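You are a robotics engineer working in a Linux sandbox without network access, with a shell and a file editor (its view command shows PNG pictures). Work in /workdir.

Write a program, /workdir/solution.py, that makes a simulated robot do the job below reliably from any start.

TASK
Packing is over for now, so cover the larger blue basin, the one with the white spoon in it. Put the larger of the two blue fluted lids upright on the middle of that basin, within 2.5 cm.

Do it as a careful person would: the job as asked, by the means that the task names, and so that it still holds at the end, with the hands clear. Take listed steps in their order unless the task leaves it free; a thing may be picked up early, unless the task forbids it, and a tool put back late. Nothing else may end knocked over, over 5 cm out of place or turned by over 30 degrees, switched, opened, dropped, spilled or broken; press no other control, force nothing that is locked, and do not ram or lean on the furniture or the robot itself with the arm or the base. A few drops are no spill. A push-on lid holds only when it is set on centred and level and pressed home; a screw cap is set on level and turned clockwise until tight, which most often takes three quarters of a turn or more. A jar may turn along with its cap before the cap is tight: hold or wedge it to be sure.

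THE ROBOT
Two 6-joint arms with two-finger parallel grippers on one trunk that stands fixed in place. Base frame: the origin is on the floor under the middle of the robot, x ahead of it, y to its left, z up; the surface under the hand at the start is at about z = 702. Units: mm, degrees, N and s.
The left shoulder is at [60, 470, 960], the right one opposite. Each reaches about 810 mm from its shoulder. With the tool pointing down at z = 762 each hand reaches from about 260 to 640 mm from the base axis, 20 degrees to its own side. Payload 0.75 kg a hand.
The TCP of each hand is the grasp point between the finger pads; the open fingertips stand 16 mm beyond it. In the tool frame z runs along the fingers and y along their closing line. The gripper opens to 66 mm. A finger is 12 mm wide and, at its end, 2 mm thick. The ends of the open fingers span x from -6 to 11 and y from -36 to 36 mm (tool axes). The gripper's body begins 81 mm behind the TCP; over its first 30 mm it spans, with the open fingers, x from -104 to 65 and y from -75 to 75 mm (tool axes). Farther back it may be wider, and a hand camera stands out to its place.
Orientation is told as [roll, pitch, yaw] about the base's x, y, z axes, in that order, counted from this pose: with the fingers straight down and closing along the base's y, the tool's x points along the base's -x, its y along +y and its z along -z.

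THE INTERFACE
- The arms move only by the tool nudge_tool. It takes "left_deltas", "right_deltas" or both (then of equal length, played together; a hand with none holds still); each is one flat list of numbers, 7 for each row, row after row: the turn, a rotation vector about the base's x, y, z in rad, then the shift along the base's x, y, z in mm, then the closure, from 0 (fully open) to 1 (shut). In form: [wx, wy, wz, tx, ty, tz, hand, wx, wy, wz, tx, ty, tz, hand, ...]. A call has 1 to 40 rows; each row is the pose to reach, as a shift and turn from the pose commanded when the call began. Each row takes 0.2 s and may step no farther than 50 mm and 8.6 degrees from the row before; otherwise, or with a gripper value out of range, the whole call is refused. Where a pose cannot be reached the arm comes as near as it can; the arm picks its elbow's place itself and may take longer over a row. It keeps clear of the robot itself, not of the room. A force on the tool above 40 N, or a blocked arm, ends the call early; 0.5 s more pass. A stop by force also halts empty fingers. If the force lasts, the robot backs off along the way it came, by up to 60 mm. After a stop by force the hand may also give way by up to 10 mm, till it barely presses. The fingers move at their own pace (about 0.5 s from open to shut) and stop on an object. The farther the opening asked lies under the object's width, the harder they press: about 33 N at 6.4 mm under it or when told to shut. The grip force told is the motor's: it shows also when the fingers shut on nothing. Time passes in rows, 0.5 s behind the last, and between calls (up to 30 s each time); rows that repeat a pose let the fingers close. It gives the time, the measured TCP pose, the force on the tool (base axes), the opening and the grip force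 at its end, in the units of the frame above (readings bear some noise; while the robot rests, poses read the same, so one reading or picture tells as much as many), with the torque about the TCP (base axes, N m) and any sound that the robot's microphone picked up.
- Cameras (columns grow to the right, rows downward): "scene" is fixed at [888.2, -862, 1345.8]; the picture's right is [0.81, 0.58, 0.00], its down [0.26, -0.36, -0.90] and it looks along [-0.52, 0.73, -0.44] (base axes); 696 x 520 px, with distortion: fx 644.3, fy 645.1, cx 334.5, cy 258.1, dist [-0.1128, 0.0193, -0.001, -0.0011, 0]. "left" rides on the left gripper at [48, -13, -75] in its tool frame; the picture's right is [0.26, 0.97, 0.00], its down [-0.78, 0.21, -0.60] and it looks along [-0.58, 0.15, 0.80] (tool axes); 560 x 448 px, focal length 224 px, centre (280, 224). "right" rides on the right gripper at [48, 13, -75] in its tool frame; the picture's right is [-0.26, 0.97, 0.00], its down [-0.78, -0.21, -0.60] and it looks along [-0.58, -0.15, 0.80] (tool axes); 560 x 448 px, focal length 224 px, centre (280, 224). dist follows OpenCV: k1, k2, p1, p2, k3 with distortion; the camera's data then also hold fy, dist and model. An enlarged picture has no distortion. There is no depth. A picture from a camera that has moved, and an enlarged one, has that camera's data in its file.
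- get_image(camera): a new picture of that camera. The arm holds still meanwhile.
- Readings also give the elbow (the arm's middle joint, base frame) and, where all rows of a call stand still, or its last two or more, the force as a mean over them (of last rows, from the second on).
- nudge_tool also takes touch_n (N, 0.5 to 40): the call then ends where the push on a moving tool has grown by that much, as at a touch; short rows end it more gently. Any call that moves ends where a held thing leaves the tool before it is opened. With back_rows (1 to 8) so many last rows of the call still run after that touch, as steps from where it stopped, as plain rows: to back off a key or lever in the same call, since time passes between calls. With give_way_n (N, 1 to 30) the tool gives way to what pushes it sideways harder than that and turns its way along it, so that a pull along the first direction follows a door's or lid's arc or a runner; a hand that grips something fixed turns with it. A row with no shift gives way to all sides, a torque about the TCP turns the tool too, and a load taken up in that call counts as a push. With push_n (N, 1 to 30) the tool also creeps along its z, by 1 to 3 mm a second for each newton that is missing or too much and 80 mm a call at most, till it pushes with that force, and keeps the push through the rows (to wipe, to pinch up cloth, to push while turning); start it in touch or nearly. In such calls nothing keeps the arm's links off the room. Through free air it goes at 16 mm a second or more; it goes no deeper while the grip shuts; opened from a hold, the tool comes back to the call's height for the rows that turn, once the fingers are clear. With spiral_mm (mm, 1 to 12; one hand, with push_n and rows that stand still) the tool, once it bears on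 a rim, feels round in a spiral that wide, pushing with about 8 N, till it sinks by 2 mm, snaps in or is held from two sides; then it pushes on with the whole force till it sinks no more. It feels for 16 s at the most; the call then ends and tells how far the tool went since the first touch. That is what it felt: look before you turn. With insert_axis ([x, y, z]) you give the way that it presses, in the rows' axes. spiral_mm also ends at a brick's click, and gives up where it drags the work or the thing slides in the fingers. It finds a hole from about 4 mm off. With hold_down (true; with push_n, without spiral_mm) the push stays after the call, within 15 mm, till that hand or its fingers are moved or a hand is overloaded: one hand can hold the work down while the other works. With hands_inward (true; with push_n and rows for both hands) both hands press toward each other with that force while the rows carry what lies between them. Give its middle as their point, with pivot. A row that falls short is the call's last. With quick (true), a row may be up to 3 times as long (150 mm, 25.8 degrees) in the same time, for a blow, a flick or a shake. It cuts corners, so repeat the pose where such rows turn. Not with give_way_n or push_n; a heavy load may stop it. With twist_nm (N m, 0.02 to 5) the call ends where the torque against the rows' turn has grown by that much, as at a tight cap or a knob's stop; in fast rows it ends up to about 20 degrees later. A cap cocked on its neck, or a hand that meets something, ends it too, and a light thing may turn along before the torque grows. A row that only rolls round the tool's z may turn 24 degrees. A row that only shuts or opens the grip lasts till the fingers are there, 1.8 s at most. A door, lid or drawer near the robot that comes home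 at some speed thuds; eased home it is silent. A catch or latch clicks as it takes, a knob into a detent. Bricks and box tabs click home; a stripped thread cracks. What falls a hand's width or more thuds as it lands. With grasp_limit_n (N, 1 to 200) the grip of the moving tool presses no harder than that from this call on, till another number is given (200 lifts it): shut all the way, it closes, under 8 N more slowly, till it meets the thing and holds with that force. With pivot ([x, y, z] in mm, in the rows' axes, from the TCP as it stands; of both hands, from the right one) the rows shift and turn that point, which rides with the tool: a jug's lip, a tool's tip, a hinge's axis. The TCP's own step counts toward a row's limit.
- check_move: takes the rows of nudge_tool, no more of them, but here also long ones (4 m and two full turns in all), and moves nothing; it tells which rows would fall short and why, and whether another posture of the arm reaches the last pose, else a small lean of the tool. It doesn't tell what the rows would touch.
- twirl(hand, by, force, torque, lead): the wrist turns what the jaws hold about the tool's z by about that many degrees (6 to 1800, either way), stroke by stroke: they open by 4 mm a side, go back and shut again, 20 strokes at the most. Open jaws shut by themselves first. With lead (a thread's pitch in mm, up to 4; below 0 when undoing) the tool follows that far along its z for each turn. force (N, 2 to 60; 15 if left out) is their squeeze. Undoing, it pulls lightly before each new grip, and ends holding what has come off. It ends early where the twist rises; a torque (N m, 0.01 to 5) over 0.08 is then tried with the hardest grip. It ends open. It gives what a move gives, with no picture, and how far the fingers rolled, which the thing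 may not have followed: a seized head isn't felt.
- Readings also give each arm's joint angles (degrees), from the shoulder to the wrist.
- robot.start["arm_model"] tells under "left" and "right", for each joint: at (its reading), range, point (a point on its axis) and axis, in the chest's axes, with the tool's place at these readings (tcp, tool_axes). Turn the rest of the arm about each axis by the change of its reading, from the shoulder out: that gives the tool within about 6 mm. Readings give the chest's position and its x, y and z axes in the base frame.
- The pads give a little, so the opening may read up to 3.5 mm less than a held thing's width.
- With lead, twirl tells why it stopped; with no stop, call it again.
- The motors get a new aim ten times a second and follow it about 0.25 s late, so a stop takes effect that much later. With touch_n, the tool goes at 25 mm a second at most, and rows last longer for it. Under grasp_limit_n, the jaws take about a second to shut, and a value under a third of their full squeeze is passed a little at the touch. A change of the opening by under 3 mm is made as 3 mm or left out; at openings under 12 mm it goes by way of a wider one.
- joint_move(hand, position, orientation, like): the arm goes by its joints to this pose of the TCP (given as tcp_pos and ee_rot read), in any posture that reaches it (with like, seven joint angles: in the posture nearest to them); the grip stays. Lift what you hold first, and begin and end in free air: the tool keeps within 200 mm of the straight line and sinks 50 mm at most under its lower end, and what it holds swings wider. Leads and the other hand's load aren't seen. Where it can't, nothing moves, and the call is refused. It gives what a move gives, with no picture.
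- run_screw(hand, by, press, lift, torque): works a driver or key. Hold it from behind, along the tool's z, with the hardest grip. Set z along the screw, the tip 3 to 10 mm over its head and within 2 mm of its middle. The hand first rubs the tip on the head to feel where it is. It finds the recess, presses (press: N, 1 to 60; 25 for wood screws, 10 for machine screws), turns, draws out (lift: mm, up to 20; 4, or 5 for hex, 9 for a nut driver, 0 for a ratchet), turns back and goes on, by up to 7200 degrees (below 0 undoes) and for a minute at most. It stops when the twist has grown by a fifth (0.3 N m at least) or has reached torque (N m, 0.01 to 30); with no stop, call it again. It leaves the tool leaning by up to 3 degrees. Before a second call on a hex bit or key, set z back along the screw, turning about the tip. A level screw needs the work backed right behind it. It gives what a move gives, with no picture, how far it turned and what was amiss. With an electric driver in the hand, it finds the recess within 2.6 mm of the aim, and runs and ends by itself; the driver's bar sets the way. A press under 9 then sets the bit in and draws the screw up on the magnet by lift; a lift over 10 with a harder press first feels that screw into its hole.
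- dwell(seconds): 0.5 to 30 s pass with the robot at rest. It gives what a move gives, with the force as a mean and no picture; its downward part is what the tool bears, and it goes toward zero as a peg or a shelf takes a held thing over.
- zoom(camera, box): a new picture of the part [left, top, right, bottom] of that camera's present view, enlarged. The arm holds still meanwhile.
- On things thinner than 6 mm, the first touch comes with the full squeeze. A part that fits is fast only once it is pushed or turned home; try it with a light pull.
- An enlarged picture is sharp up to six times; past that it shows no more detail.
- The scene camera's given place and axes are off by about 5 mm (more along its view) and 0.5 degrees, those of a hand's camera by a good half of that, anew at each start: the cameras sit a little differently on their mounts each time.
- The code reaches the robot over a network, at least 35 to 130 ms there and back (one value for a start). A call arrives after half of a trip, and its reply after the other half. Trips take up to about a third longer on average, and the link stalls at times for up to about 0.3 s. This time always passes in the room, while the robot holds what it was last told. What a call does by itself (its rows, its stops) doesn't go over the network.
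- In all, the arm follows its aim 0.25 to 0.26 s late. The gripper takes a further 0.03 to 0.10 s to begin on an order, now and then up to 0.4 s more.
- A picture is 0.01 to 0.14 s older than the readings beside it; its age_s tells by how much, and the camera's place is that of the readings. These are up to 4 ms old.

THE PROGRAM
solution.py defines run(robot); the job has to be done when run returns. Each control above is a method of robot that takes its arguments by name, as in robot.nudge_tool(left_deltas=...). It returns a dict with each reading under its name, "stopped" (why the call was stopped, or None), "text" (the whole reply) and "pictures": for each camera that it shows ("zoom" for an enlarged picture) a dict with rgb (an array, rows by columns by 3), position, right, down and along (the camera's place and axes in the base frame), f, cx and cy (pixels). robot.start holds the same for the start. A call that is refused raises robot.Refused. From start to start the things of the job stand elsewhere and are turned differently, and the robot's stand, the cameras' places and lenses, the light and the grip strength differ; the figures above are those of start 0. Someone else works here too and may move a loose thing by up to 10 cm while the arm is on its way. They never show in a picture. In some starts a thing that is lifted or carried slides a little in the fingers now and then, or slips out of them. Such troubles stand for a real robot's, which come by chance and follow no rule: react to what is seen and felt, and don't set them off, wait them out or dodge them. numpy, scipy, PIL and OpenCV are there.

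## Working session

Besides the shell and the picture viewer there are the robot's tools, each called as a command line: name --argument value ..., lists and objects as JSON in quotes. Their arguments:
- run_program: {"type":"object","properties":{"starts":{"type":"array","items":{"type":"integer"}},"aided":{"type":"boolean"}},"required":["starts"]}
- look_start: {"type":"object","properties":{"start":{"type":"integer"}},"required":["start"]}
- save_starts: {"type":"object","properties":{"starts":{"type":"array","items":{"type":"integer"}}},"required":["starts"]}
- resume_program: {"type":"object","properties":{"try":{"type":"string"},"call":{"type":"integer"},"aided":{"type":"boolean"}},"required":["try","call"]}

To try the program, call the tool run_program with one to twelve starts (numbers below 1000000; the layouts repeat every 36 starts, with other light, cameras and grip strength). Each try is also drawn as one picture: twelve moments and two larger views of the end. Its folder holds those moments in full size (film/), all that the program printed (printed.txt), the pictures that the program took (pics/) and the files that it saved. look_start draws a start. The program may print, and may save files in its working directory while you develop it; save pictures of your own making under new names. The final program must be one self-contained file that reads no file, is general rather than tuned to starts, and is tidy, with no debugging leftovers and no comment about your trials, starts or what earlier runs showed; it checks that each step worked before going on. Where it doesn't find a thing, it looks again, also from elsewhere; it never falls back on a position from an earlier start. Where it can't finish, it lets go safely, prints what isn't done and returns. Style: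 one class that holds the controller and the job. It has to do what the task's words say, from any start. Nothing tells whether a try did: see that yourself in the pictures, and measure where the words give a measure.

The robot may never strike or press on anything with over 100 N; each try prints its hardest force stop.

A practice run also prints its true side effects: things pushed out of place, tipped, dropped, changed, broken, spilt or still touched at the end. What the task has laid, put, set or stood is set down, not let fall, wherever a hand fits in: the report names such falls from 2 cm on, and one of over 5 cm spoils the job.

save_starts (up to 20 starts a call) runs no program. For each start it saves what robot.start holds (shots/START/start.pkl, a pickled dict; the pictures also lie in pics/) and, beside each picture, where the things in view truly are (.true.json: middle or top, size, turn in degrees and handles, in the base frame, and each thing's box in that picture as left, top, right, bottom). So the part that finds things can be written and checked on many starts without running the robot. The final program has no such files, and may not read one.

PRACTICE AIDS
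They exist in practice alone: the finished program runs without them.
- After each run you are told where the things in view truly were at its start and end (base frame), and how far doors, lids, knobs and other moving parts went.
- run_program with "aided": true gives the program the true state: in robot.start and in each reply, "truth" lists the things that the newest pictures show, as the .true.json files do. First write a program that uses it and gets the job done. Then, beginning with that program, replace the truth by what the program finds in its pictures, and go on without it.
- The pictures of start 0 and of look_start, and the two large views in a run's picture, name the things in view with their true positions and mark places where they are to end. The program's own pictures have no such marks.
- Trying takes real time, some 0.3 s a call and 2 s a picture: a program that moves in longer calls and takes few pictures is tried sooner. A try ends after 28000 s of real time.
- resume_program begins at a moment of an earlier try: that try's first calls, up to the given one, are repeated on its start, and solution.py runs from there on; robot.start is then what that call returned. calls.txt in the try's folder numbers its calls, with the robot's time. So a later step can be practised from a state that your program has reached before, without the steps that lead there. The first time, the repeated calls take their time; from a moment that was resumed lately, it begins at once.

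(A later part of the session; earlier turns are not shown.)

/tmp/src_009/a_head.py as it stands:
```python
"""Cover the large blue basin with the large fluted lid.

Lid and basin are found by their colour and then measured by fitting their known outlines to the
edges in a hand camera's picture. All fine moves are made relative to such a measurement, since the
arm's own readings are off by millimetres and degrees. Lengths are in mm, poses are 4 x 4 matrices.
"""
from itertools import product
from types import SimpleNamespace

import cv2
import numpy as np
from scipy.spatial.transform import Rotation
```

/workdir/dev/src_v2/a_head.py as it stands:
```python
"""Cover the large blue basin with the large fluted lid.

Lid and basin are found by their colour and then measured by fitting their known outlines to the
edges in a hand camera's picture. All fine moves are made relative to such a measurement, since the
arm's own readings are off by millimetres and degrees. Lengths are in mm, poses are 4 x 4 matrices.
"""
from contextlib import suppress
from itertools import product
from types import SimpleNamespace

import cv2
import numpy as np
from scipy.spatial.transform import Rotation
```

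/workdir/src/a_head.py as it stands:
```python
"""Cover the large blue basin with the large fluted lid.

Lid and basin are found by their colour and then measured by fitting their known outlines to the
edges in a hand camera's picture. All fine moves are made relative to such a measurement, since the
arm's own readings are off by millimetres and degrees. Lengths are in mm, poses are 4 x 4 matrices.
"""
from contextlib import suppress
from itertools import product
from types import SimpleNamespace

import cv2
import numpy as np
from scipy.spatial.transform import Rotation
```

```bash
cd /workdir; ls; ls runs | tail -15; wc solution.py; md5sum solution.py; cat build.sh; ls runs/019_start648013; cat runs/019_start648013/printed.txt; cat runs/019_start648013/calls.txt | cut -c1-220
```

```text
build.sh
dev
pics
runs
shots
solution.py
src
start0
017_start468031
017_start72006
018_start144010
019_start144010
019_start504010
019_start540026
019_start576028
019_start612002
019_start648013
019_start684007
019_start720012
019_start756016
019_start792021
019_start828024
019_start864029
 1134  6731 54218 solution.py
2a07c7136b670c38ce487bbc5f000745  solution.py
#!/bin/bash
cd /workdir
cat src/a_head.py src/b_geom.py src/c_vision.py > /tmp/s.py
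printf '\n\n' >> /tmp/s.py
cat src/d_arm.py >> /tmp/s.py
printf '\n\n' >> /tmp/s.py
cat src/e_job.py >> /tmp/s.py
[ "$1" = final ] || cat dev/debug.py >> /tmp/s.py
[ -n "$1" -a "$1" != final ] && cat dev/$1.py >> /tmp/s.py
python3 - <<'P'
import re
s=open('/tmp/s.py').read()
s=re.sub(r'\n{4,}','\n\n\n',s)
open('/workdir/solution.py','w').write(s)
compile(s,'solution.py','exec')
P
calls.txt
film
film.png
pics
printed.txt
solution.py
Starting afresh, since the right arm was stopped: stopped in row 4 (right hand): the force on the tool passed its limit at 40 N (the readings are from after the stop); the commanded pose is now the measured one.
Starting afresh, since the right arm was stopped: stopped in row 4 (right hand): the force on the tool passed its limit at 40 N (the readings are from after the stop); the commanded pose is now the measured one.
Done: the large lid lies on the middle of the large basin.
1 0.1 s get_image
2 0.6 s get_image
3 1.2 s get_image
4 7.2 s nudge_tool
5 12.4 s nudge_tool
6 12.5 s get_image
7 12.8 s get_image
8 13.5 s get_image
9 13.9 s get_image
10 19.5 s nudge_tool
11 23.9 s nudge_tool
12 24.0 s get_image
13 26.9 s nudge_tool
14 27.1 s get_image
15 30.9 s nudge_tool
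16 31.0 s get_image
17 33.6 s nudge_tool
18 33.7 s get_image
19 35.9 s nudge_tool
20 36.0 s get_image
21 37.6 s nudge_tool
22 39.4 s nudge_tool
23 40.6 s nudge_tool
24 41.8 s nudge_tool
25 43.0 s nudge_tool
26 44.4 s nudge_tool
27 46.1 s nudge_tool
28 46.2 s get_image
29 47.8 s nudge_tool
30 47.9 s get_image
31 49.6 s nudge_tool
32 49.7 s get_image
33 52.4 s nudge_tool
34 52.5 s get_image
35 54.3 s nudge_tool
36 54.3 s get_image
37 56.7 s nudge_tool
38 57.9 s nudge_tool
39 59.0 s nudge_tool
40 60.2 s nudge_tool
41 61.4 s nudge_tool
42 62.6 s nudge_tool
43 64.0 s nudge_tool
44 65.5 s nudge_tool
45 67.7 s nudge_tool
46 69.3 s nudge_tool
47 71.7 s nudge_tool
48 73.9 s nudge_tool
49 79.5 s nudge_tool
50 84.8 s nudge_tool
51 86.2 s nudge_tool
52 86.3 s get_image
53 91.6 s nudge_tool
54 97.0 s nudge_tool
55 97.1 s get_image
56 102.1 s nudge_tool
57 106.4 s nudge_tool
58 106.4 s get_image
59 109.9 s nudge_tool
60 110.0 s get_image
61 110.3 s get_image
62 114.1 s nudge_tool
63 114.2 s get_image
64 117.7 s nudge_tool
65 119.1 s nudge_tool
66 119.2 s get_image
67 121.8 s nudge_tool
68 121.9 s get_image
69 123.8 s nudge_tool
70 123.9 s get_image
71 125.8 s nudge_tool
72 127.0 s nudge_tool
73 128.2 s nudge_tool
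74 129.4 s nudge_tool
75 130.5 s nudge_tool
76 131.7 s nudge_tool
77 133.1 s nudge_tool
78 134.7 s nudge_tool
79 134.7 s get_image
80 136.2 s nudge_tool
81 136.3 s get_image
82 139.6 s nudge_tool
83 141.1 s nudge_tool
84 142.5 s nudge_tool
85 143.9 s nudge_tool
86 143.9 s get_image
87 147.0 s nudge_tool
88 148.4 s nudge_tool
89 149.8 s nudge_tool
90 151.2 s nudge_tool
91 151.2 s get_image
92 152.9 s nudge_tool
93 153.0 s get_image
94 155.1 s nudge_tool
95 156.3 s nudge_tool
96 157.5 s nudge_tool
97 158.7 s nudge_tool
98 159.8 s nudge_tool
99 161.2 s nudge_tool
100 162.8 s nudge_tool
101 165.0 s nudge_tool
102 166.6 s nudge_tool
103 169.0 s nudge_tool
104 174.6 s nudge_tool
105 176.8 s nudge_tool
106 180.2 s nudge_tool
107 180.3 s get_image
108 185.6 s nudge_tool
109 190.6 s nudge_tool
110 190.7 s get_image
111 195.4 s nudge_tool
112 199.6 s nudge_tool
113 199.7 s get_image
114 203.2 s nudge_tool
115 203.3 s get_image
116 203.5 s get_image
117 207.2 s nudge_tool
118 207.2 s get_image
119 210.8 s nudge_tool
120 212.2 s nudge_tool
121 212.2 s get_image
122 214.8 s nudge_tool
123 214.8 s get_image
124 216.8 s nudge_tool
125 216.9 s get_image
126 218.8 s nudge_tool
127 220.0 s nudge_tool
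128 221.2 s nudge_tool
129 222.4 s nudge_tool
130 223.5 s nudge_tool
131 224.9 s nudge_tool
132 226.5 s nudge_tool
133 226.6 s get_image
134 228.1 s nudge_tool
135 228.1 s get_image
136 231.5 s nudge_tool
137 231.6 s get_image
138 232.9 s nudge_tool
139 234.2 s nudge_tool
140 235.7 s nudge_tool
141 237.0 s nudge_tool
142 237.1 s get_image
143 240.5 s nudge_tool
144 240.5 s get_image
145 242.2 s nudge_tool
146 243.6 s nudge_tool
147 243.7 s get_image
148 245.8 s nudge_tool
149 247.0 s nudge_tool
150 248.1 s nudge_tool
151 249.3 s nudge_tool
152 250.5 s nudge_tool
153 251.7 s nudge_tool
154 252.8 s nudge_tool
155 254.2 s nudge_tool
156 255.8 s nudge_tool
157 258.0 s nudge_tool
158 259.6 s nudge_tool
159 262.0 s nudge_tool
160 267.6 s nudge_tool
161 269.8 s nudge_tool
162 273.4 s nudge_tool
163 273.5 s get_image
164 278.7 s nudge_tool
165 283.8 s nudge_tool
166 283.8 s get_image
167 289.7 s nudge_tool
168 293.7 s nudge_tool
169 293.8 s get_image
170 297.3 s nudge_tool
171 297.3 s get_image
172 297.6 s get_image
173 301.3 s nudge_tool
174 301.4 s get_image
175 305.1 s nudge_tool
176 305.1 s get_image
177 307.7 s nudge_tool
178 307.8 s get_image
179 309.7 s nudge_tool
180 309.8 s get_image
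181 311.7 s nudge_tool
182 312.9 s nudge_tool
183 314.1 s nudge_tool
184 315.2 s nudge_tool
185 316.4 s nudge_tool
186 317.8 s nudge_tool
187 319.6 s nudge_tool
188 319.6 s get_image
189 321.2 s nudge_tool
190 321.2 s get_image
191 324.6 s nudge_tool
192 324.7 s get_image
193 330.6 s nudge_tool
194 332.0 s nudge_tool
195 332.1 s get_image
196 333.6 s nudge_tool
197 333.7 s get_image
198 333.8 s get_image
199 335.5 s nudge_tool
200 335.6 s get_image
201 335.8 s get_image
202 337.9 s nudge_tool
203 339.1 s nudge_tool
204 340.3 s nudge_tool
205 341.5 s nudge_tool
206 342.7 s nudge_tool
207 343.9 s nudge_tool
208 345.0 s nudge_tool
209 346.2 s nudge_tool
210 347.4 s nudge_tool
211 348.8 s nudge_tool
212 350.4 s nudge_tool
213 352.5 s nudge_tool
214 354.1 s nudge_tool
215 356.5 s nudge_tool
216 362.1 s nudge_tool
217 364.9 s nudge_tool
218 365.0 s get_image
219 365.2 s get_image
```

```bash
cd /workdir; cat solution.py | sed -n 1,420p
```

```text
"""Cover the large blue basin with the large fluted lid.

Lid and basin are found by their colour and then measured by fitting their known outlines to the
edges in a hand camera's picture. All fine moves are made relative to such a measurement, since the
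arm's own readings are off by millimetres and degrees. Lengths are in mm, poses are 4 x 4 matrices.
"""
from contextlib import suppress
from itertools import product
from types import SimpleNamespace

import cv2
import numpy as np
from scipy.spatial.transform import Rotation

TABLE_Z = 702.0
UP = np.array([0.0, 0.0, 1.0])

# ---------------------------------------------------------------------------------------- poses


def frame(position=(0, 0, 0), rotation=None):
    pose = np.eye(4)
    pose[:3, 3] = position
    if rotation is not None:
        pose[:3, :3] = rotation
    return pose


def turn(vector):
    return Rotation.from_rotvec(np.array(vector, float)).as_matrix()


def turn_between(start, end):
    """The rotation vector that takes one pose's axes to another's."""
    return Rotation.from_matrix(end[:3, :3] @ start[:3, :3].T).as_rotvec()


def difference(start, end):
    """The shift and the turn that take one pose to another, as six numbers."""
    return np.r_[end[:3, 3] - start[:3, 3], turn_between(start, end)]


def stepped(pose, step):
    return frame(pose[:3, 3] + step[:3], turn(step[3:]) @ pose[:3, :3])


def about(pivot, rotation):
    return frame(pivot - rotation @ pivot, rotation)


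def level_pose(x, y, z, yaw):
    return frame((x, y, z), turn(UP * yaw))


def shifted(pose, shift):
    return frame(shift) @ pose


def raised(pose, height):
    return shifted(pose, UP * height)


def aligned(pose, yaw):
    """Of a thing's two like poses, half a turn apart, the one nearer to this yaw."""
    return pose if np.cos(yaw_of(pose) - yaw) >= 0 else pose @ level_pose(0, 0, 0, np.pi)


def distance_between(one, other):
    """How far apart two poses are, seen from above."""
    return np.linalg.norm(one[:2, 3] - other[:2, 3])


def place(pose, points):
    return points @ pose[:3, :3].T + pose[:3, 3]


def yaw_of(pose):
    return np.arctan2(pose[1, 0], pose[0, 0])


def tilt_of(pose):
    return np.degrees(np.arccos(np.clip(pose[2, 2], -1, 1)))


def leaning(pose):
    return tilt_of(pose) > 18


def on_table(pose):
    return not leaning(pose) and abs(pose[2, 3] - TABLE_Z) < 35


def flattened(pose):
    return level_pose(*pose[:3, 3], yaw_of(pose))


def unit(vectors):
    return vectors / np.maximum(np.linalg.norm(vectors, axis=-1, keepdims=True), 1e-9)


# --------------------------------------------------------------------------------------- shapes
# A thing's frame has its origin under the middle of its foot and x along its length.

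LID_HALF = (116.0, 78.0)
FLANGE_Z = 3.5
DOME_HALF = (109.5, 71.0)
DOME = [(1.0, 3.5), (0.97, 11), (0.9, 20), (0.8, 27.5), (0.7, 31.5), (0.55, 34.5)]  # scale, height
GROOVES = [[(27, 4.5, 32), (49, 9.5, 32), (70, 14.8, 29.5), (81, 16.8, 27), (97, 20.1, 18)],
           [(22, 14.3, 32), (45, 29.4, 32.3), (66, 41, 29.3), (76.6, 46.7, 26.3), (91.4, 56.5, 18)],
           [(10.5, 24, 32), (17.7, 37.6, 31.5), (24.2, 51.2, 27), (28.5, 59, 21)]]
KNOB_TOP = 48.0
KNOB_WIDTH = 23.0  # across the flats of the hexagon, two of which face the lid's long sides
RIM_Z = 83.0
SEAT_Z = 80.0  # of the lid's foot when it lies on the basin
RIM_QUARTER = [(144.6, 0), (146.3, 10.2), (146.0, 19.2), (144.7, 26.8), (142.6, 34.2), (142.4, 44.9),
               (141.3, 51.4), (140.0, 56.6), (137.8, 61.4), (128.4, 74.1), (123.8, 82.0), (120.3, 85.8),
               (115.0, 89.8), (108.5, 92.7), (102.3, 93.8), (90.7, 93.9), (79.0, 93.0), (61.1, 94.1),
               (48.2, 94.5), (35.2, 94.1), (24.1, 93.2), (7.4, 94.4), (0, 94.4)]
RIM_HALF = (146.3, 94.5)
RECESS_HALF = (116.1, 78.4)
BASIN_FOOT_HALF = (92.0, 60.0)


def rounded_quarter(half, radius):
    angles = np.linspace(0, np.pi / 2, 10)
    arc = np.array(half) - radius + radius * np.c_[np.cos(angles), np.sin(angles)]
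    return np.vstack([(half[0], 0), arc, (0, half[1])])


def along(line, count):
    """Evenly spaced points on a polyline, and its direction at each."""
    line = np.array(line, float)
    run = np.r_[0, np.cumsum(np.linalg.norm(np.diff(line, axis=0), axis=1))]
    stations = (np.arange(count) + 0.5) / count * run[-1]

    def at(distance):
        return np.stack([np.interp(distance, run, column) for column in line.T], 1)

    return at(stations), unit(at(stations + 1) - at(stations - 1))


def ring(quarter, z, count):
    """Points and anticlockwise directions of a level outline given by its first quadrant."""
    q = np.array(quarter, float)
    loop = np.vstack([q, q[-2::-1] * (-1, 1), -q[1:], q[-2::-1] * (1, -1)])
    return along(np.c_[loop, np.full(len(loop), z)], count)


def hexagon(width, z, count):
    angles = np.radians(np.arange(7) * 60)
    return along(np.c_[width / 3 ** 0.5 * np.c_[np.cos(angles), np.sin(angles)], np.full(7, z)], count)


def make_shape(name, outline, thickness, creases, body, face):
    """The outline is the thing's outer edge and creases are the fainter edges within it.

    The points of body span its bulk, those of face lie on its well lit upper side.
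    """
    points, directions = (np.vstack(column) for column in zip(outline, *creases))
    return SimpleNamespace(name=name, points=points, directions=directions, thickness=thickness,
                           outer=np.arange(len(points)) < len(outline[0]), body=np.vstack(body), face=np.vstack(face))


def lid_shape(outline_points):
    flange, dome = rounded_quarter(LID_HALF, 18.5), rounded_quarter(DOME_HALF, 20)
    grooves = [along(np.array(line) * (sx, sy, 1), 6) for line in GROOVES for sx in (1, -1) for sy in (1, -1)]
    creases = grooves + [hexagon(KNOB_WIDTH + 1.5, KNOB_TOP - 0.5, 18)]
    body = [ring(flange, 0, 20)[0]] + [ring(dome * scale, z, 12)[0] for scale, z in DOME[2::2]]
    face = [ring(dome * scale, z, 16)[0] for scale, z in (DOME[1], DOME[-1])]
    return make_shape("lid", ring(flange, FLANGE_Z, outline_points), FLANGE_Z, creases, body, face)


def basin_shape():
    recess = ring(rounded_quarter(RECESS_HALF, 19), RIM_Z, 100)
    body = [ring(RIM_QUARTER, RIM_Z, 24)[0], ring(rounded_quarter(BASIN_FOOT_HALF, 20), 0, 16)[0]]
    face = [ring(rounded_quarter((131, 87), 35), RIM_Z, 32)[0]]
    return make_shape("basin", ring(RIM_QUARTER, RIM_Z, 200), 4.0, [recess], body, face)


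LID, BASIN = lid_shape(180), basin_shape()
FLUTES = lid_shape(0)  # the lid by its knob and grooves alone, for where the basin's edges crowd its outline
LID_EDGE = LID.points[LID.outer][::5] * (1, 1, 0)


def box_distance(points, half, radius):
    """Signed level distance of points from a rounded rectangle about the origin."""
    beyond = np.abs(points[..., :2]) - half + radius
    return np.linalg.norm(np.maximum(beyond, 0), axis=-1) + np.minimum(beyond.max(-1), 0) - radius


def beside_basin(basin, points):
    """How far outside the basin's rim the points are, seen from above."""
    return box_distance(place(np.linalg.inv(basin), points), RIM_HALF, 42)


def behind_lid(lid, points, eye, rise=0.0):
    """Which of the points do those parts of a lid hide, or nearly hide, that rise so far above them?"""
    inverse = np.linalg.inv(lid)
    points, eye = place(inverse, points), place(inverse, eye)
    slices = [(LID_HALF, 18.5, 0.0), (LID_HALF, 18.5, FLANGE_Z), ((11, 11), 11, 40), ((11, 11), 11, KNOB_TOP)]
    slices += [(np.array(DOME_HALF) * scale, 20 * scale, z) for scale, z in DOME[1:]]
    hidden = np.zeros(len(points), bool)
    for half, radius, z in slices:
        crossing = points + ((z - points[:, 2]) / (eye[2] - points[:, 2]))[:, None] * (eye - points)
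        hidden |= (z > points[:, 2] + rise) & (box_distance(crossing, half, radius) < 2.5)
    return hidden


# --------------------------------------------------------------------------------------- vision

# Where the fingers show in the left hand's camera, with a margin; the right one's is mirrored.
FINGERS_OPEN = [[(0, 148), (222, 143), (222, 186), (128, 385), (70, 448), (0, 448)],
                [(349, 180), (336, 208), (368, 400), (392, 448), (560, 448), (560, 268), (490, 252)]]
FINGERS_SHUT = [[(0, 448), (0, 260), (40, 180), (80, 160), (268, 152), (310, 168), (420, 195), (500, 225),
                 (560, 330), (560, 448)]]
FLAT_DOUBT = (10, 0.4, 0.4, 5)  # for fits that keep a guess's height and tilt
LIKE_ENOUGH, FLUTES_LIKE_ENOUGH, VERY_LIKE = 1.5, 0.6, 1.9  # see likeness


def finger_outlines(hand, opening):
    polygons = FINGERS_OPEN if opening > 55 else FINGERS_SHUT
    return [[(x if hand == "left" else 559 - x, y) for x, y in polygon] for polygon in polygons]


def ramp(values, low, high):
    return np.clip((values - low) / (high - low), 0, 1)


def colour_masks(rgb):
    """How blue each pixel is, and how much it looks like the light plastic rather than the deep blue cloth."""
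    red, green, blue = rgb.transpose(2, 0, 1)
    lightness = green / (blue + 1)
    bluish = ramp((blue - red) / (blue + 10), 0.22, 0.38) * ramp(blue, 30, 50) * ramp(-lightness, -0.97, -0.9)
    return bluish, bluish * ramp(lightness, 0.53, 0.61)


def fine_lines(rgb):
    """Thin lines and edges as two channels: cosine and sine of twice their normal's angle, times 0 to 1."""
    shade = np.log(cv2.GaussianBlur(rgb[..., 1], (0, 0), 0.9) + 30)
    xx, yy, xy = (cv2.Sobel(shade, cv2.CV_32F, dx, dy, scale=0.25) for dx, dy in ((2, 0), (0, 2), (1, 1)))
    bend = np.dstack([xx - yy, 2 * xy]) * np.sign(xx + yy)[..., None]
    return unit(bend) * ramp(np.linalg.norm(bend, axis=2, keepdims=True), 0.002, 0.008)


def doubled(directions):
    x, y = directions[..., 0], directions[..., 1]
    return np.stack([x * x - y * y, 2 * x * y], -1)


def make_view(picture, covered=()):
    """A picture made ready for measuring; covered lists polygons in which nothing can be seen."""
    lens = np.array([[picture["f"], 0, picture["cx"] - 0.5],
                     [0, picture.get("fy", picture["f"]), picture["cy"] - 0.5], [0, 0, 1]])
    rgb = np.ascontiguousarray(picture["rgb"], np.float32)
    if picture.get("dist") is not None:
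        rgb = cv2.undistort(rgb, lens, np.array(picture["dist"], float))
    rgb = cv2.GaussianBlur(rgb, (0, 0), 0.7)
    clear = np.ones(rgb.shape[:2], np.float32)
    for polygon in covered:
        cv2.fillPoly(clear, [np.array(polygon, np.int32)], 0)
    axes = Rotation.from_matrix(np.array([picture["right"], picture["down"], picture["along"]]).T).as_matrix()
    blue, plastic = colour_masks(rgb)
    lines = fine_lines(rgb) * clear[..., None]
    soft_lines = cv2.GaussianBlur(lines * cv2.dilate(plastic, np.ones((5, 5)))[..., None], (0, 0), 2)
    return SimpleNamespace(pose=frame(picture["position"], axes), lens=lens, rgb=rgb, clear=clear,
                           blue=blue, plastic=plastic, lines=lines, soft_lines=soft_lines)


def project(view, points):
    seen = (points - view.pose[:3, 3]) @ view.pose[:3, :3] @ view.lens.T
    return seen[..., :2] / np.maximum(seen[..., 2:], 1)


def sample(image, pixels, outside=0.0):
    """The image's values at an array of pixel places."""
    flat = np.clip(pixels, -99, 9999).astype(np.float32).reshape(-1, 2)
    padded = np.resize(flat, (-(-len(flat) // 256) or 1, 256, 2))
    values = cv2.remap(image, padded, None, cv2.INTER_LINEAR, borderValue=outside)
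    return values.reshape((-1,) + image.shape[2:])[:len(flat)].reshape(pixels.shape[:-1] + image.shape[2:])


def frames(positions, rotations):
    poses = np.tile(np.eye(4), (len(positions), 1, 1))
    poses[:, :3, :3], poses[:, :3, 3] = rotations, positions
    return poses


def pose_grid(xs, ys, z, yaws):
    x, y, yaw = (axis.ravel() for axis in np.meshgrid(xs, ys, yaws))
    return frames(np.c_[x, y, np.full(len(x), z)], turn(yaw[:, None] * UP))


def place_all(poses, points):
    return points @ poses[:, :3, :3].transpose(0, 2, 1) + poses[:, None, :3, 3]


def silhouette_scores(view, shape, poses, filling, plastic):
    """How well the shape fills a blue patch of the picture, for each pose (0 to 1)."""
    angles = np.linspace(0, 2 * np.pi, 24, endpoint=False)
    rays = np.c_[np.cos(angles), np.sin(angles)].astype(np.float32)
    pixels = project(view, place_all(poses, shape.body)).astype(np.float32)
    middle = (pixels.max(1, keepdims=True) + pixels.min(1, keepdims=True)) / 2
    extent = ((pixels - middle) @ rays.T).max(1)
    border = (extent[:, None] / np.maximum(rays @ rays.T, 1e-3)).min(2)[..., None] * rays
    edge, beyond = sample(filling, middle + 0.88 * border, 0.5), sample(plastic, middle + 1.12 * border, 0.5)
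    face = sample(plastic, project(view, place_all(poses, shape.face)), 0.5)
    return (edge * (1 - beyond)).mean(1) * face.mean(1)


def search_table(view, shape, area, other=None, count=2):
    """The likeliest level poses of the shape on the table, as (score, pose), the best first.

    area is (x from, x to, y from, y to); other is (shape, pose) of a thing to be disregarded.
    """
    red, _, blue = view.rgb.transpose(2, 0, 1)
    known = view.clear * ~((red > 80) & (blue < 0.6 * red))  # cardboard may stand in the way
    if other is not None:
        hull = cv2.convexHull(project(view, place(other[1], other[0].body)).clip(-9999, 9999).astype(np.int32))
        cv2.fillConvexPoly(known, hull, 0)
    plastic, filling = (cv2.blur(mask * known + 0.5 * (1 - known), (5, 5))
                        for mask in (view.plastic, view.plastic if shape is LID else view.blue))
    poses = pose_grid(np.arange(area[0], area[1], 14), np.arange(area[2], area[3], 14), TABLE_Z,
                      np.radians(np.arange(-90, 90, 12)))
    spots = sample(plastic, project(view, place_all(poses, shape.face[::4])), 0.5)
    poses = poses[(spots.mean(1) > 0.55)]
    scores = silhouette_scores(view, shape, poses, filling, plastic) if len(poses) else np.zeros(0)
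    found = []
    while len(found) < count and scores.any():
        best = poses[scores.argmax()]
        steps = np.arange(-12, 13, 3)
        near = pose_grid(best[0, 3] + steps, best[1, 3] + steps, TABLE_Z, yaw_of(best) + np.radians(steps))
        finer = silhouette_scores(view, shape, near, filling, plastic)
        found.append((finer.max(), near[finer.argmax()]))
        scores[np.linalg.norm(poses[:, :2, 3] - best[:2, 3], axis=1) < 100] = 0
    return sorted(found, key=lambda entry: -entry[0])


def image_normals(view, points, directions):
    pixels = project(view, points)
    way = unit(project(view, points + directions) - pixels)
    return pixels, np.stack([-way[..., 1], way[..., 0]], -1)


def visible_edges(view, shape, pose, lid=None):
    """The shape's edge points that the view should show, with their directions and kind."""
    eye = view.pose[:3, 3]
    points, directions = place(pose, shape.points), shape.directions @ pose[:3, :3].T
    facing = ((eye - points) * np.cross(directions, pose[:3, 2])).sum(1) > 0
    points = points - np.outer(facing & shape.outer, shape.thickness * pose[:3, 2])
    shown = sample(view.clear, project(view, points)) > 0.99
    if shape is not BASIN:
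        shown &= ~behind_lid(pose, points, eye, rise=7) | (facing & shape.outer)
    elif lid is not None:
        shown &= ~behind_lid(lid, points, eye)
    return points[shown], directions[shown], shape.outer[shown]


def strongest_steps(strength, offsets):
    """Offset and height of each row's peak, between samples."""
    index = strength[:, 1:-1].argmax(1) + 1
    before, peak, after = (strength[np.arange(len(index)), index + step] for step in (-1, 0, 1))
    between = 0.5 * (after - before) / np.maximum(2 * peak - before - after, 1e-6)
    return offsets[index] + np.clip(between, -1, 1) * (offsets[1] - offsets[0]), peak


def find_edges(view, pixels, normals, outer, reach):
    """How far along each normal the picture's edge lies, and a weight for how distinct it is.

    The outline shows as a step in colour, a crease as a dark line. Against more of the same plastic an
    outline is easily taken for another edge, so it counts less there.
    """
    offsets = np.arange(-reach - 3, reach + 3.1, 0.5)
    lines = pixels[:, None] + offsets[:, None] * normals[:, None]
    side = normals[:, None, ::-1] * (1, -1)
    colour = sum(sample(view.rgb, lines + step * side) for step in (-1, 0, 1)) / 3
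    blue, clear = sample(view.blue, lines), sample(view.clear, lines) > 0.99
    step = np.linalg.norm(colour[:, 7:-3] - colour[:, 3:-7], axis=2)
    valley = 2 * (colour[:, 8:-2] + colour[:, 2:-8] - 2 * colour[:, 5:-5])[..., 1]
    strength = np.where(outer[:, None], step, np.maximum(valley, 0)) * clear[:, :-10] * clear[:, 10:]
    inside, outside = blue[:, :-10], blue[:, 10:]
    fitting = np.where(outer[:, None], inside * (1 - 0.6 * outside), np.maximum(inside, outside))
    offsets = offsets[5:-5]
    rough, _ = strongest_steps(strength * fitting * np.exp(-0.3 * (offsets / reach) ** 2), offsets)
    offset, height = strongest_steps(strength * (np.abs(offsets - rough[:, None]) < 1.6), offsets)
    suits = fitting[np.arange(len(rough)), np.abs(offsets - rough[:, None]).argmin(1)] > 0.2
    alike = sample(view.plastic, pixels + (offset[:, None] + 3) * normals)
    return offset, suits * np.where(outer, ramp(height, 6, 50) * (1 - 0.7 * alike), 0.6 * ramp(height, 3, 20))


def fit_edges(view, shape, guess, reach=24, doubt=(30, 30, 6, 6), lid=None):
    """Refine a pose until the shape's edges lie on the picture's.

    reach is how far off the edges may be (pixels), doubt how far off the guess may be (mm aside, mm in
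    height, degrees of tilt and of yaw), lid the pose of a lid in the way. The result tells the share and
    count of the outline's points that agree, the share of the creases' (inner), how well all of them run
    along the picture's lines, and the spread in mm.
    """
    pose = guess.copy()
    prior = np.diag(np.r_[doubt[:2], np.radians(doubt[2:])][[0, 0, 1, 2, 2, 3]] ** -2.0)
    result = SimpleNamespace(pose=pose, share=0.0, count=0, inner=0.0, lines=0.0, spread=np.inf)
    for width in np.maximum(reach * 0.65 ** np.arange(9), 2).round():
        points, directions, outer = visible_edges(view, shape, pose, lid)
        if len(points) < 20:
            return result
        pixels, normals = image_normals(view, points, directions)
        offset, weight = find_edges(view, pixels, normals, outer, width)
        weight *= outer | (width <= 3) | (shape is FLUTES)
        targets, local = pixels + offset[:, None] * normals, place(np.linalg.inv(pose), points)
        for tolerance in np.maximum(width * np.array([0.6, 0.3, 0.15]), 0.6):
            points = place(pose, local)
            pixels = project(view, points)
            error = ((targets - pixels) * normals).sum(1)
            slope = np.stack([((project(view, points + 0.01 * axis) - pixels) * normals).sum(1) * 100
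                              for axis in np.eye(3)], 1)
            jacobian = np.hstack([slope, np.cross(points - pose[:3, 3], slope)])
            trust = weight / (1 + (error / tolerance) ** 2) ** 2
            normal = jacobian.T @ (jacobian * trust[:, None]) + prior
            pull = jacobian.T @ (trust * error) + prior @ difference(pose, guess)
            pose = stepped(pose, np.linalg.solve(normal, pull))
    agree = (np.abs(error) < np.where(outer, 1.0, 1.4)) & (weight > 0.02)
```

```bash
cd /workdir; cat solution.py | sed -n 420,780p
```

```text
    agree = (np.abs(error) < np.where(outer, 1.0, 1.4)) & (weight > 0.02)
    return SimpleNamespace(pose=pose, share=agree[outer].sum() / max(outer.sum(), 10), count=agree[outer].sum(),
                           inner=agree[~outer].sum() / max((~outer).sum(), 10),
                           lines=(sample(view.soft_lines, pixels) * doubled(normals)).sum(1).mean(),
                           spread=np.sqrt(np.linalg.eigvalsh(np.linalg.inv(normal)[:3, :3])[-1]))


def agreement(fit):
    """Tells the more exact of two like fits."""
    return (fit.count + 1) * (0.5 + fit.inner)


def likeness(fit):
    """Tells a true fit from a chance one."""
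    return fit.share + 2 * fit.lines


def line_scores(view, shape, poses):
    """How well the shape's outline and creases run along the picture's lines, for each pose."""
    chosen = np.r_[np.flatnonzero(shape.outer)[::4], np.flatnonzero(~shape.outer)[::1 if shape is FLUTES else 2]]
    scores = []
    for part in np.array_split(poses.astype(np.float32), len(poses) // 3000 + 1):
        pixels, ahead = (project(view, place_all(part, shape.points[chosen] + step * shape.directions[chosen]))
                         for step in (0, 1))
        scores.append(-(sample(view.soft_lines, pixels) * doubled(unit(ahead - pixels))).sum(2).mean(1))
    return np.concatenate(scores)


def best_fit(view, shape, poses, tries, doubt, lid=None):
    """Fit the shape from the best of many poses. This also tells blue from blue, where the lid is on the basin."""
    scores, fits = line_scores(view, shape, poses), []
    corners = place_all(poses, shape.body[2:20:5])
    for _ in range(tries):
        best = scores.argmax()
        fits.append(fit_edges(view, shape, poses[best], 4 if shape is FLUTES else 6, doubt, lid))
        scores[np.linalg.norm(corners - corners[best], axis=2).max(1) < 12] = -1
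    return max(fits, key=agreement)


def shifts_of(pose, reach, step):
    steps = np.arange(-reach, reach + 0.1, step)
    return np.array([shifted(pose, shift) for shift in product(steps, steps, steps[np.abs(steps) < 0.6 * reach])])


def follow(view, shape, guess):
    """Fit a thing that should be within some millimetres of the guess."""
    if shape is FLUTES:
        return best_fit(view, shape, shifts_of(guess, 6, 1.5), 3, FLAT_DOUBT)
    fit = max(fit_edges(view, shape, guess, 10, (4, 4, 2, 2)),
              best_fit(view, shape, shifts_of(guess, 6, 1.5), 2, (4, 4, 2, 2)), key=agreement)
    if likeness(fit) < VERY_LIKE:
        wider = best_fit(view, shape, shifts_of(guess, 20, 2), 10, (6, 6, 3, 3))
        if likeness(wider) > VERY_LIKE:
            return wider
    return fit


def after_sliding(view, tool, lid):
    """The new pose of a held lid that has clearly slid or turned in the fingers, or else its old one."""
    turned = lid @ pose_grid(0, 0, 0, np.radians(np.arange(-20, 21, 2)))
    slides = product(range(-4, 5, 2), (-2, 0, 2), range(-6, 13, 2))
    poses = np.vstack([[lid]] + [shifted(turned, tool[:3, :3] @ slide) for slide in slides])
    scores = line_scores(view, LID, poses)
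    return poses[scores.argmax()] if scores.max() > max(1.4 * scores[0], 0.11) else lid


def resight(view, shape, guess):
    """Fit a thing that is where the guess says, in a view whose own lean is off by some degrees."""
    eye, steps = view.pose[:3, 3], np.linspace(-9, 9, 31)
    leans = turn(np.radians(list(product(steps, steps, range(-6, 7, 3)))) @ view.pose[:3, :3].T)
    swings = frames(eye - leans @ eye, leans)
    poses = np.vstack([swings @ shifted(guess, farther * unit(guess[:3, 3] - eye)) for farther in (-20, 0, 20)])
    return best_fit(view, shape, poses, 4, (20, 20, 4, 4))


def knob_spots(view, distance):
    """The picture's likeliest places for a lid's knob at about this distance: grooves run out from a ring."""
    scale = view.lens[0, 0] / distance
    offsets = np.dstack(np.meshgrid(*2 * [np.arange(-int(55 * scale), int(55 * scale) + 1)]))
    radius, outward = np.linalg.norm(offsets, axis=2) / scale, unit(offsets)

    def roundness(region):
        kernel = (doubled(outward) * region[..., None] / region.sum()).astype(np.float32)
        return sum(cv2.filter2D(view.lines[..., k] * view.blue, -1, kernel[..., k]) for k in (0, 1))

    rays = [-roundness((radius > 22) & (radius < 55) & (outward @ (np.cos(angle), np.sin(angle)) > 0.8))
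            for angle in np.radians(np.arange(0, 360, 60))]
    score = np.exp(np.log(np.clip(rays, 0.02, 0.5)).mean(0)) * (roundness((radius > 9) & (radius < 18)) + 0.3)
    score *= ramp(cv2.blur(np.maximum(view.plastic, 1 - view.clear), 2 * (int(80 * scale),)), 0.6, 0.85)
    rows, columns = np.nonzero((score == cv2.dilate(score, np.ones((9, 9)))) & (score > max(0.04, 0.5 * score.max())))
    order = np.argsort(-score[rows, columns])[:3]
    return np.c_[columns[order], rows[order]]


def fits_by_knob(view):
    """Fits of a lid at any slant, from the places where its knob may be."""
    eye = view.pose[:3, 3]
    tilts = [(x, y, 0) for x in range(-48, 49, 8) for y in range(-48, 49, 8) if np.hypot(x, y) < 50]
    axes = (turn(np.radians(tilts))[:, None] @ turn(np.radians(np.arange(0, 180, 5))[:, None] * UP)).reshape(-1, 3, 3)
    for spot in knob_spots(view, 1.05 * (eye[2] - TABLE_Z - 95)):
        ray = view.pose[:3, :3] @ np.linalg.solve(view.lens, np.r_[spot, 1])
        knobs = eye + ray * ((TABLE_Z + np.arange(45, 150, 12) - eye[2]) / ray[2])[:, None]
        poses = np.vstack([frames(knob - (KNOB_TOP - 3) * axes[:, :, 2], axes) for knob in knobs])
        poses = poses[place_all(poses, LID_EDGE[::3])[..., 2].min(1) > TABLE_Z - 20]
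        poses = poses[sample(view.blue, project(view, place_all(poses, LID.face[:16])), 1).mean(1) > 0.6]
        if len(poses):
            yield best_fit(view, LID, poses, 12, (30, 30, 10, 10))


def fits_near(view, shape, guess, lid):
    """Fits of a thing that may have left the guess, from the quickest search to the widest."""
    x, y = guess[:2, 3]
    yield fit_edges(view, shape, guess, lid=lid)
    yield resight(view, shape, guess)
    for _, pose in search_table(view, shape, (x - 130, x + 130, y - 130, y + 130), None if lid is None else (LID, lid)):
        yield from (fit_edges(view, shape, pose, reach, lid=lid) for reach in (8, 20))
    if shape is LID:
        yield from fits_by_knob(view)


def plausible(view, shape, fit):
    """Rules out look-alikes.

    A smaller thing of the same make fits as well, but as if it lay under the table. The open basin's recess has
    the lid's outline, but neither grooves nor knob.
    """
    if fit.count < (55 if shape is BASIN else 40) or fit.spread > 4:
        return False
    if shape is BASIN:
        return on_table(fit.pose)
    height = place(fit.pose, LID_EDGE)[:, 2].min() - TABLE_Z
    return -25 < height < RIM_Z + 35 and line_scores(view, FLUTES, fit.pose[None])[0] > 0.22


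def locate(view, shape, guess, lid=None):
    """The best fit of the basin, or of the lid at any slant, or None."""
    best, to_beat = None, LIKE_ENOUGH
    for fit in fits_near(view, shape, guess, lid):
        if likeness(fit) > to_beat and plausible(view, shape, fit):
            best, to_beat = fit, likeness(fit)
            fit.pose = aligned(fit.pose, yaw_of(guess))
            if fit.share > 0.9 and fit.lines > 0.45:
                break
    return best


def seated(view, basin, lid):
    """A lid's pose, made exact if it lies flat on the basin's rim."""
    seen, steps = np.linalg.inv(basin) @ lid, np.arange(-24, 25, 3)
    poses = basin @ pose_grid(seen[0, 3] + steps, seen[1, 3] + steps, SEAT_Z, yaw_of(seen) + np.radians(steps[4:-4]))
    flat = best_fit(view, FLUTES, poses, 6, FLAT_DOUBT).pose
    as_flat, as_found = line_scores(view, FLUTES, np.array([flat, lid]))
    return flat if as_flat > as_found - 0.08 else lid


# ------------------------------------------------------------------------------------------ arms

HANDS = ("left", "right")
JOINTS = [0, 1, 3, 4, 5, 6]  # the readings also list a joint that never moves
EASY_BEND, LEAST_BEND = 48, 40  # of the elbow; in a straighter arm the joints' friction reads as a large force
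FINGERS_DOWN = np.diag([-1.0, 1.0, -1.0])


def arm_chain(start, hand):
    model = start["arm_model"][hand]
    chest = frame(start["chest position"], np.array(start["chest axes"]).T)
    tool = frame(model["tcp"], Rotation.from_matrix(np.array(model["tool_axes"]).T).as_matrix())
    at, limits, points, axes = (np.array(model[key], float)[JOINTS] for key in ("at", "range", "point", "axis"))
    return SimpleNamespace(at=np.radians(at), limits=np.radians(limits + (5, -5)), points=place(chest, points),
                           axes=unit(axes @ chest[:3, :3].T), tool=frame(chest[:3, 3]) @ tool)


def forward(chain, angles):
    """The tool's pose at these joint angles, and how it changes with each of them."""
    link, axes, points = np.eye(4), [], []
    for axis, point, rotation in zip(chain.axes, chain.points, turn(chain.axes * (angles - chain.at)[:, None])):
        axes.append(link[:3, :3] @ axis)
        points.append(place(link, point))
        link = link @ about(point, rotation)
    tool = link @ chain.tool
    return tool, np.hstack([np.cross(axes, tool[:3, 3] - points), axes]).T


def inverse(chain, goal, angles):
    """Joint angles that put the tool at the goal, from the given ones on; None if there are none."""
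    for _ in range(25):
        tool, jacobian = forward(chain, angles)
        step = np.linalg.lstsq(jacobian, difference(tool, goal), rcond=None)[0]
        angles = angles + step / max(1.0, np.abs(step).max() / 0.35)
        if np.abs(step).max() < 1e-5:
            return angles
    return None


def slack(chain, tool):
    """How far friction lets each joint trail its aim; at the shoulder it grows with the arm's reach."""
    reach = np.linalg.norm(tool[:2, 3] - chain.points[1, :2])
    return np.radians([0.13, 0.45 + 0.0014 * reach, 0.28, 0.08, 0.12, 0.12])


def within_reach(chain, goal, bend):
    shoulder = chain.points[1]
    wrist = goal[:3, 3] - np.linalg.norm(chain.tool[:3, 3] - chain.points[4]) * goal[:3, 2]
    if np.linalg.norm(wrist - shoulder) > np.linalg.norm(np.diff(chain.points[[1, 2, 4]], axis=0), axis=1).sum():
        return False
    angles = inverse(chain, goal, chain.at)
    if angles is None or angles[2] < np.radians(bend):
        return False
    return bool(np.all((angles > chain.limits[:, 0]) & (angles < chain.limits[:, 1])))


def pointing(position, yaw, lean=0.0):
    """A tool pose with the fingers down, then leant about their closing line to point toward yaw."""
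    return frame(position, turn(UP * yaw) @ turn((0, -lean, 0)) @ FINGERS_DOWN)


def backed(tool, distance):
    return tool @ frame((0, 0, -distance))


def other_hand(hand):
    return HANDS[1 - HANDS.index(hand)]


def side_of(hand):
    return 1 if hand == "left" else -1


def gripper_points():
    """Points on the outside of the open fingers and of the gripper's body, in the tool's frame."""
    z = np.arange(-80, 17, 8)
    x, y = (np.interp(z, (-70, -30, 16), sizes) for sizes in ((25, 18, 10), (72, 55, 36)))
    fingers = [np.c_[sx * x, sy * y, z] for sx in (1, -1) for sy in (1, -1)]
    return np.vstack(fingers + [(x, y, -81) for x in (65, -104) for y in (75, 0, -75)])


GRIPPER = gripper_points()


# ------------------------------------------------------------------------------------------- job

WORK_AREA = (200, 600, -850, 850)
SHELF_X, SHELF_Z = 177.0, 838.0  # the robot's own shelf overhangs the table up to here
TRAVEL_Z = 940.0  # an empty hand moves about no lower than this
GRIP_Z = 52.0  # of the TCP over the lid's foot, with the fingertips just over the dome
PAD_X = 3.0  # the middle of the fingertips in the tool's frame
LOOK_FROM = 230.0
CARRY_GAP = 38.0
TOUCH_N = 11.0  # more than the joints' friction shows in a free descent
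# The hand's leans and the elbow's bend that a plan may use, the most comfortable first.
EFFORTS = [(range(0, 22, 7), EASY_BEND), (range(-35, 29, 7), EASY_BEND), (range(-35, 36, 7), EASY_BEND),
           (range(-35, 43, 7), LEAST_BEND)]
TRIES, SEARCHES = 12, 3


def grip_pose(yaw, lean):
    """The tool in the lid's frame while it holds the knob; the angles are in degrees."""
    return pointing((0, 0, GRIP_Z - 16), np.radians(yaw), np.radians(lean)) @ frame((-PAD_X, 0, -16))


def bearing(origin, target):
    return np.arctan2(target[1] - origin[1], target[0] - origin[0])


class CoverJob:
    """Drives the arms and cameras, and covers the basin with them."""

    def __init__(self, robot):
        self.robot = robot
        self.reading = robot.start
        self.chains = {hand: arm_chain(robot.start, hand) for hand in HANDS}
        self.closure = dict.fromkeys(HANDS, 0.0)
        self.trail = {hand: np.zeros(6) for hand in HANDS}  # how far each joint is behind its aim
        self.skew = {hand: np.eye(3) for hand in HANDS}  # turns the hand's read axes to its true ones
        self.lid = self.basin = None  # where they were last seen at rest
        self.held = None  # the lid in the frame of the tool that holds it
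        self.grips_tried = []
        self.vain_searches = 0

    # ---- moving

    def read_tool(self, hand):
        axes = Rotation.from_euler("xyz", self.reading[f"{hand}_ee_rot"], degrees=True).as_matrix()
        return frame(self.reading[f"{hand}_tcp_pos"], axes @ FINGERS_DOWN)

    def tool(self, hand):
        read = self.read_tool(hand)
        return frame(read[:3, 3], self.skew[hand] @ read[:3, :3])

    def as_read(self, hand, goal):
        return frame(goal[:3, 3], self.skew[hand].T @ goal[:3, :3])

    def shoulder(self, hand):
        return self.chains[hand].points[1]

    def reaches(self, hand, goal, bend=EASY_BEND):
        return within_reach(self.chains[hand], self.as_read(hand, goal), bend)

    def opening(self, hand):
        return self.reading[f"{hand}_opening"]

    def send(self, hand, steps):
        rows = [float(value) for step in steps for value in (*step[3:], *step[:3], self.closure[hand])]
        self.reading = self.robot.nudge_tool(**{f"{hand}_deltas": rows})
        if self.reading["stopped"]:
            self.trail[hand] = np.zeros(6)
            raise RuntimeError(f"the {hand} arm was stopped: {self.reading['stopped']}")

    def glide(self, hand, goal, pace):
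        """One straight move at about pace mm a row, with each joint led by its slack."""
        chain, start, trail = self.chains[hand], self.read_tool(hand), self.trail[hand]
        read = np.radians(self.reading[f"{hand}_joint angles"])[JOINTS]
        angles = inverse(chain, start, read)
        angles = read if angles is None else angles
        way = difference(start, self.as_read(hand, goal))
        count = int(np.ceil(1.5 * max(np.linalg.norm(way[:3]) / pace, np.linalg.norm(way[3:]) / 0.09, 1)))
        aims, lead, play = [forward(chain, angles + trail)[0]], trail, slack(chain, goal)
        shares = np.minimum(np.arange(1, count + 3) / count, 1)
        for share in shares * shares * (3 - 2 * shares):
            following = inverse(chain, stepped(start, share * way), angles)
            if following is None:
                raise RuntimeError(f"the {hand} arm cannot reach that far")
            lead = np.where(np.abs(following - angles) > 3e-4, np.sign(following - angles) * play, lead)
            angles, trail = following, trail + np.clip(lead - trail, -play, play)
            aims.append(forward(chain, angles + trail)[0])
        self.trail[hand] = trail
        for first in range(0, len(aims) - 1, 40):
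            self.send(hand, [difference(aims[first], aim) for aim in aims[first + 1:first + 41]])

    def miss(self, hand, goal):
        """How far the tool is from the goal, in mm; a turn counts by what it does to the lid's end."""
        error = difference(self.tool(hand), goal)
        return max(np.linalg.norm(error[:3]), LID_HALF[0] * np.linalg.norm(error[3:]))

    def move(self, hand, goal, tolerance, pace=15.0):
        """Bring the tool to the goal, correcting until it is within tolerance, and never pushing on where it sticks."""
        for correction in range(6):
            miss = self.miss(hand, goal)
            if miss < tolerance:
                return
            self.glide(hand, goal, pace)
            if correction and self.miss(hand, goal) > max(tolerance + 8, 0.7 * miss):
                raise RuntimeError(f"the {hand} hand does not get to its goal")

    def travel(self, hand, goal, tolerance=15.0):
        """Move an empty hand through the free air over the table."""
        tool = self.tool(hand)
        if tool[2, 3] < TRAVEL_Z - 30 and distance_between(tool, goal) > 30:
            rise = TRAVEL_Z - tool[2, 3]
            clear = backed(tool, min(rise / max(-tool[2, 2], 0.5), LOOK_FROM))
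            self.glide(hand, clear if self.reaches(hand, clear, LEAST_BEND) else raised(tool, rise), 25)
        self.move(hand, goal, tolerance, pace=25)

    def park(self, hand):
        self.travel(hand, pointing((340, 440 * side_of(hand), 1030), -0.5 * side_of(hand)), 40)

    def feel_down(self, hand, goal, depth):
        """Descend to the goal and creep on, by depth at most; tells whether the tool came to bear on something.

        The press is then eased off, or the fingers would drag the lid along as they open or shut.
        """
```

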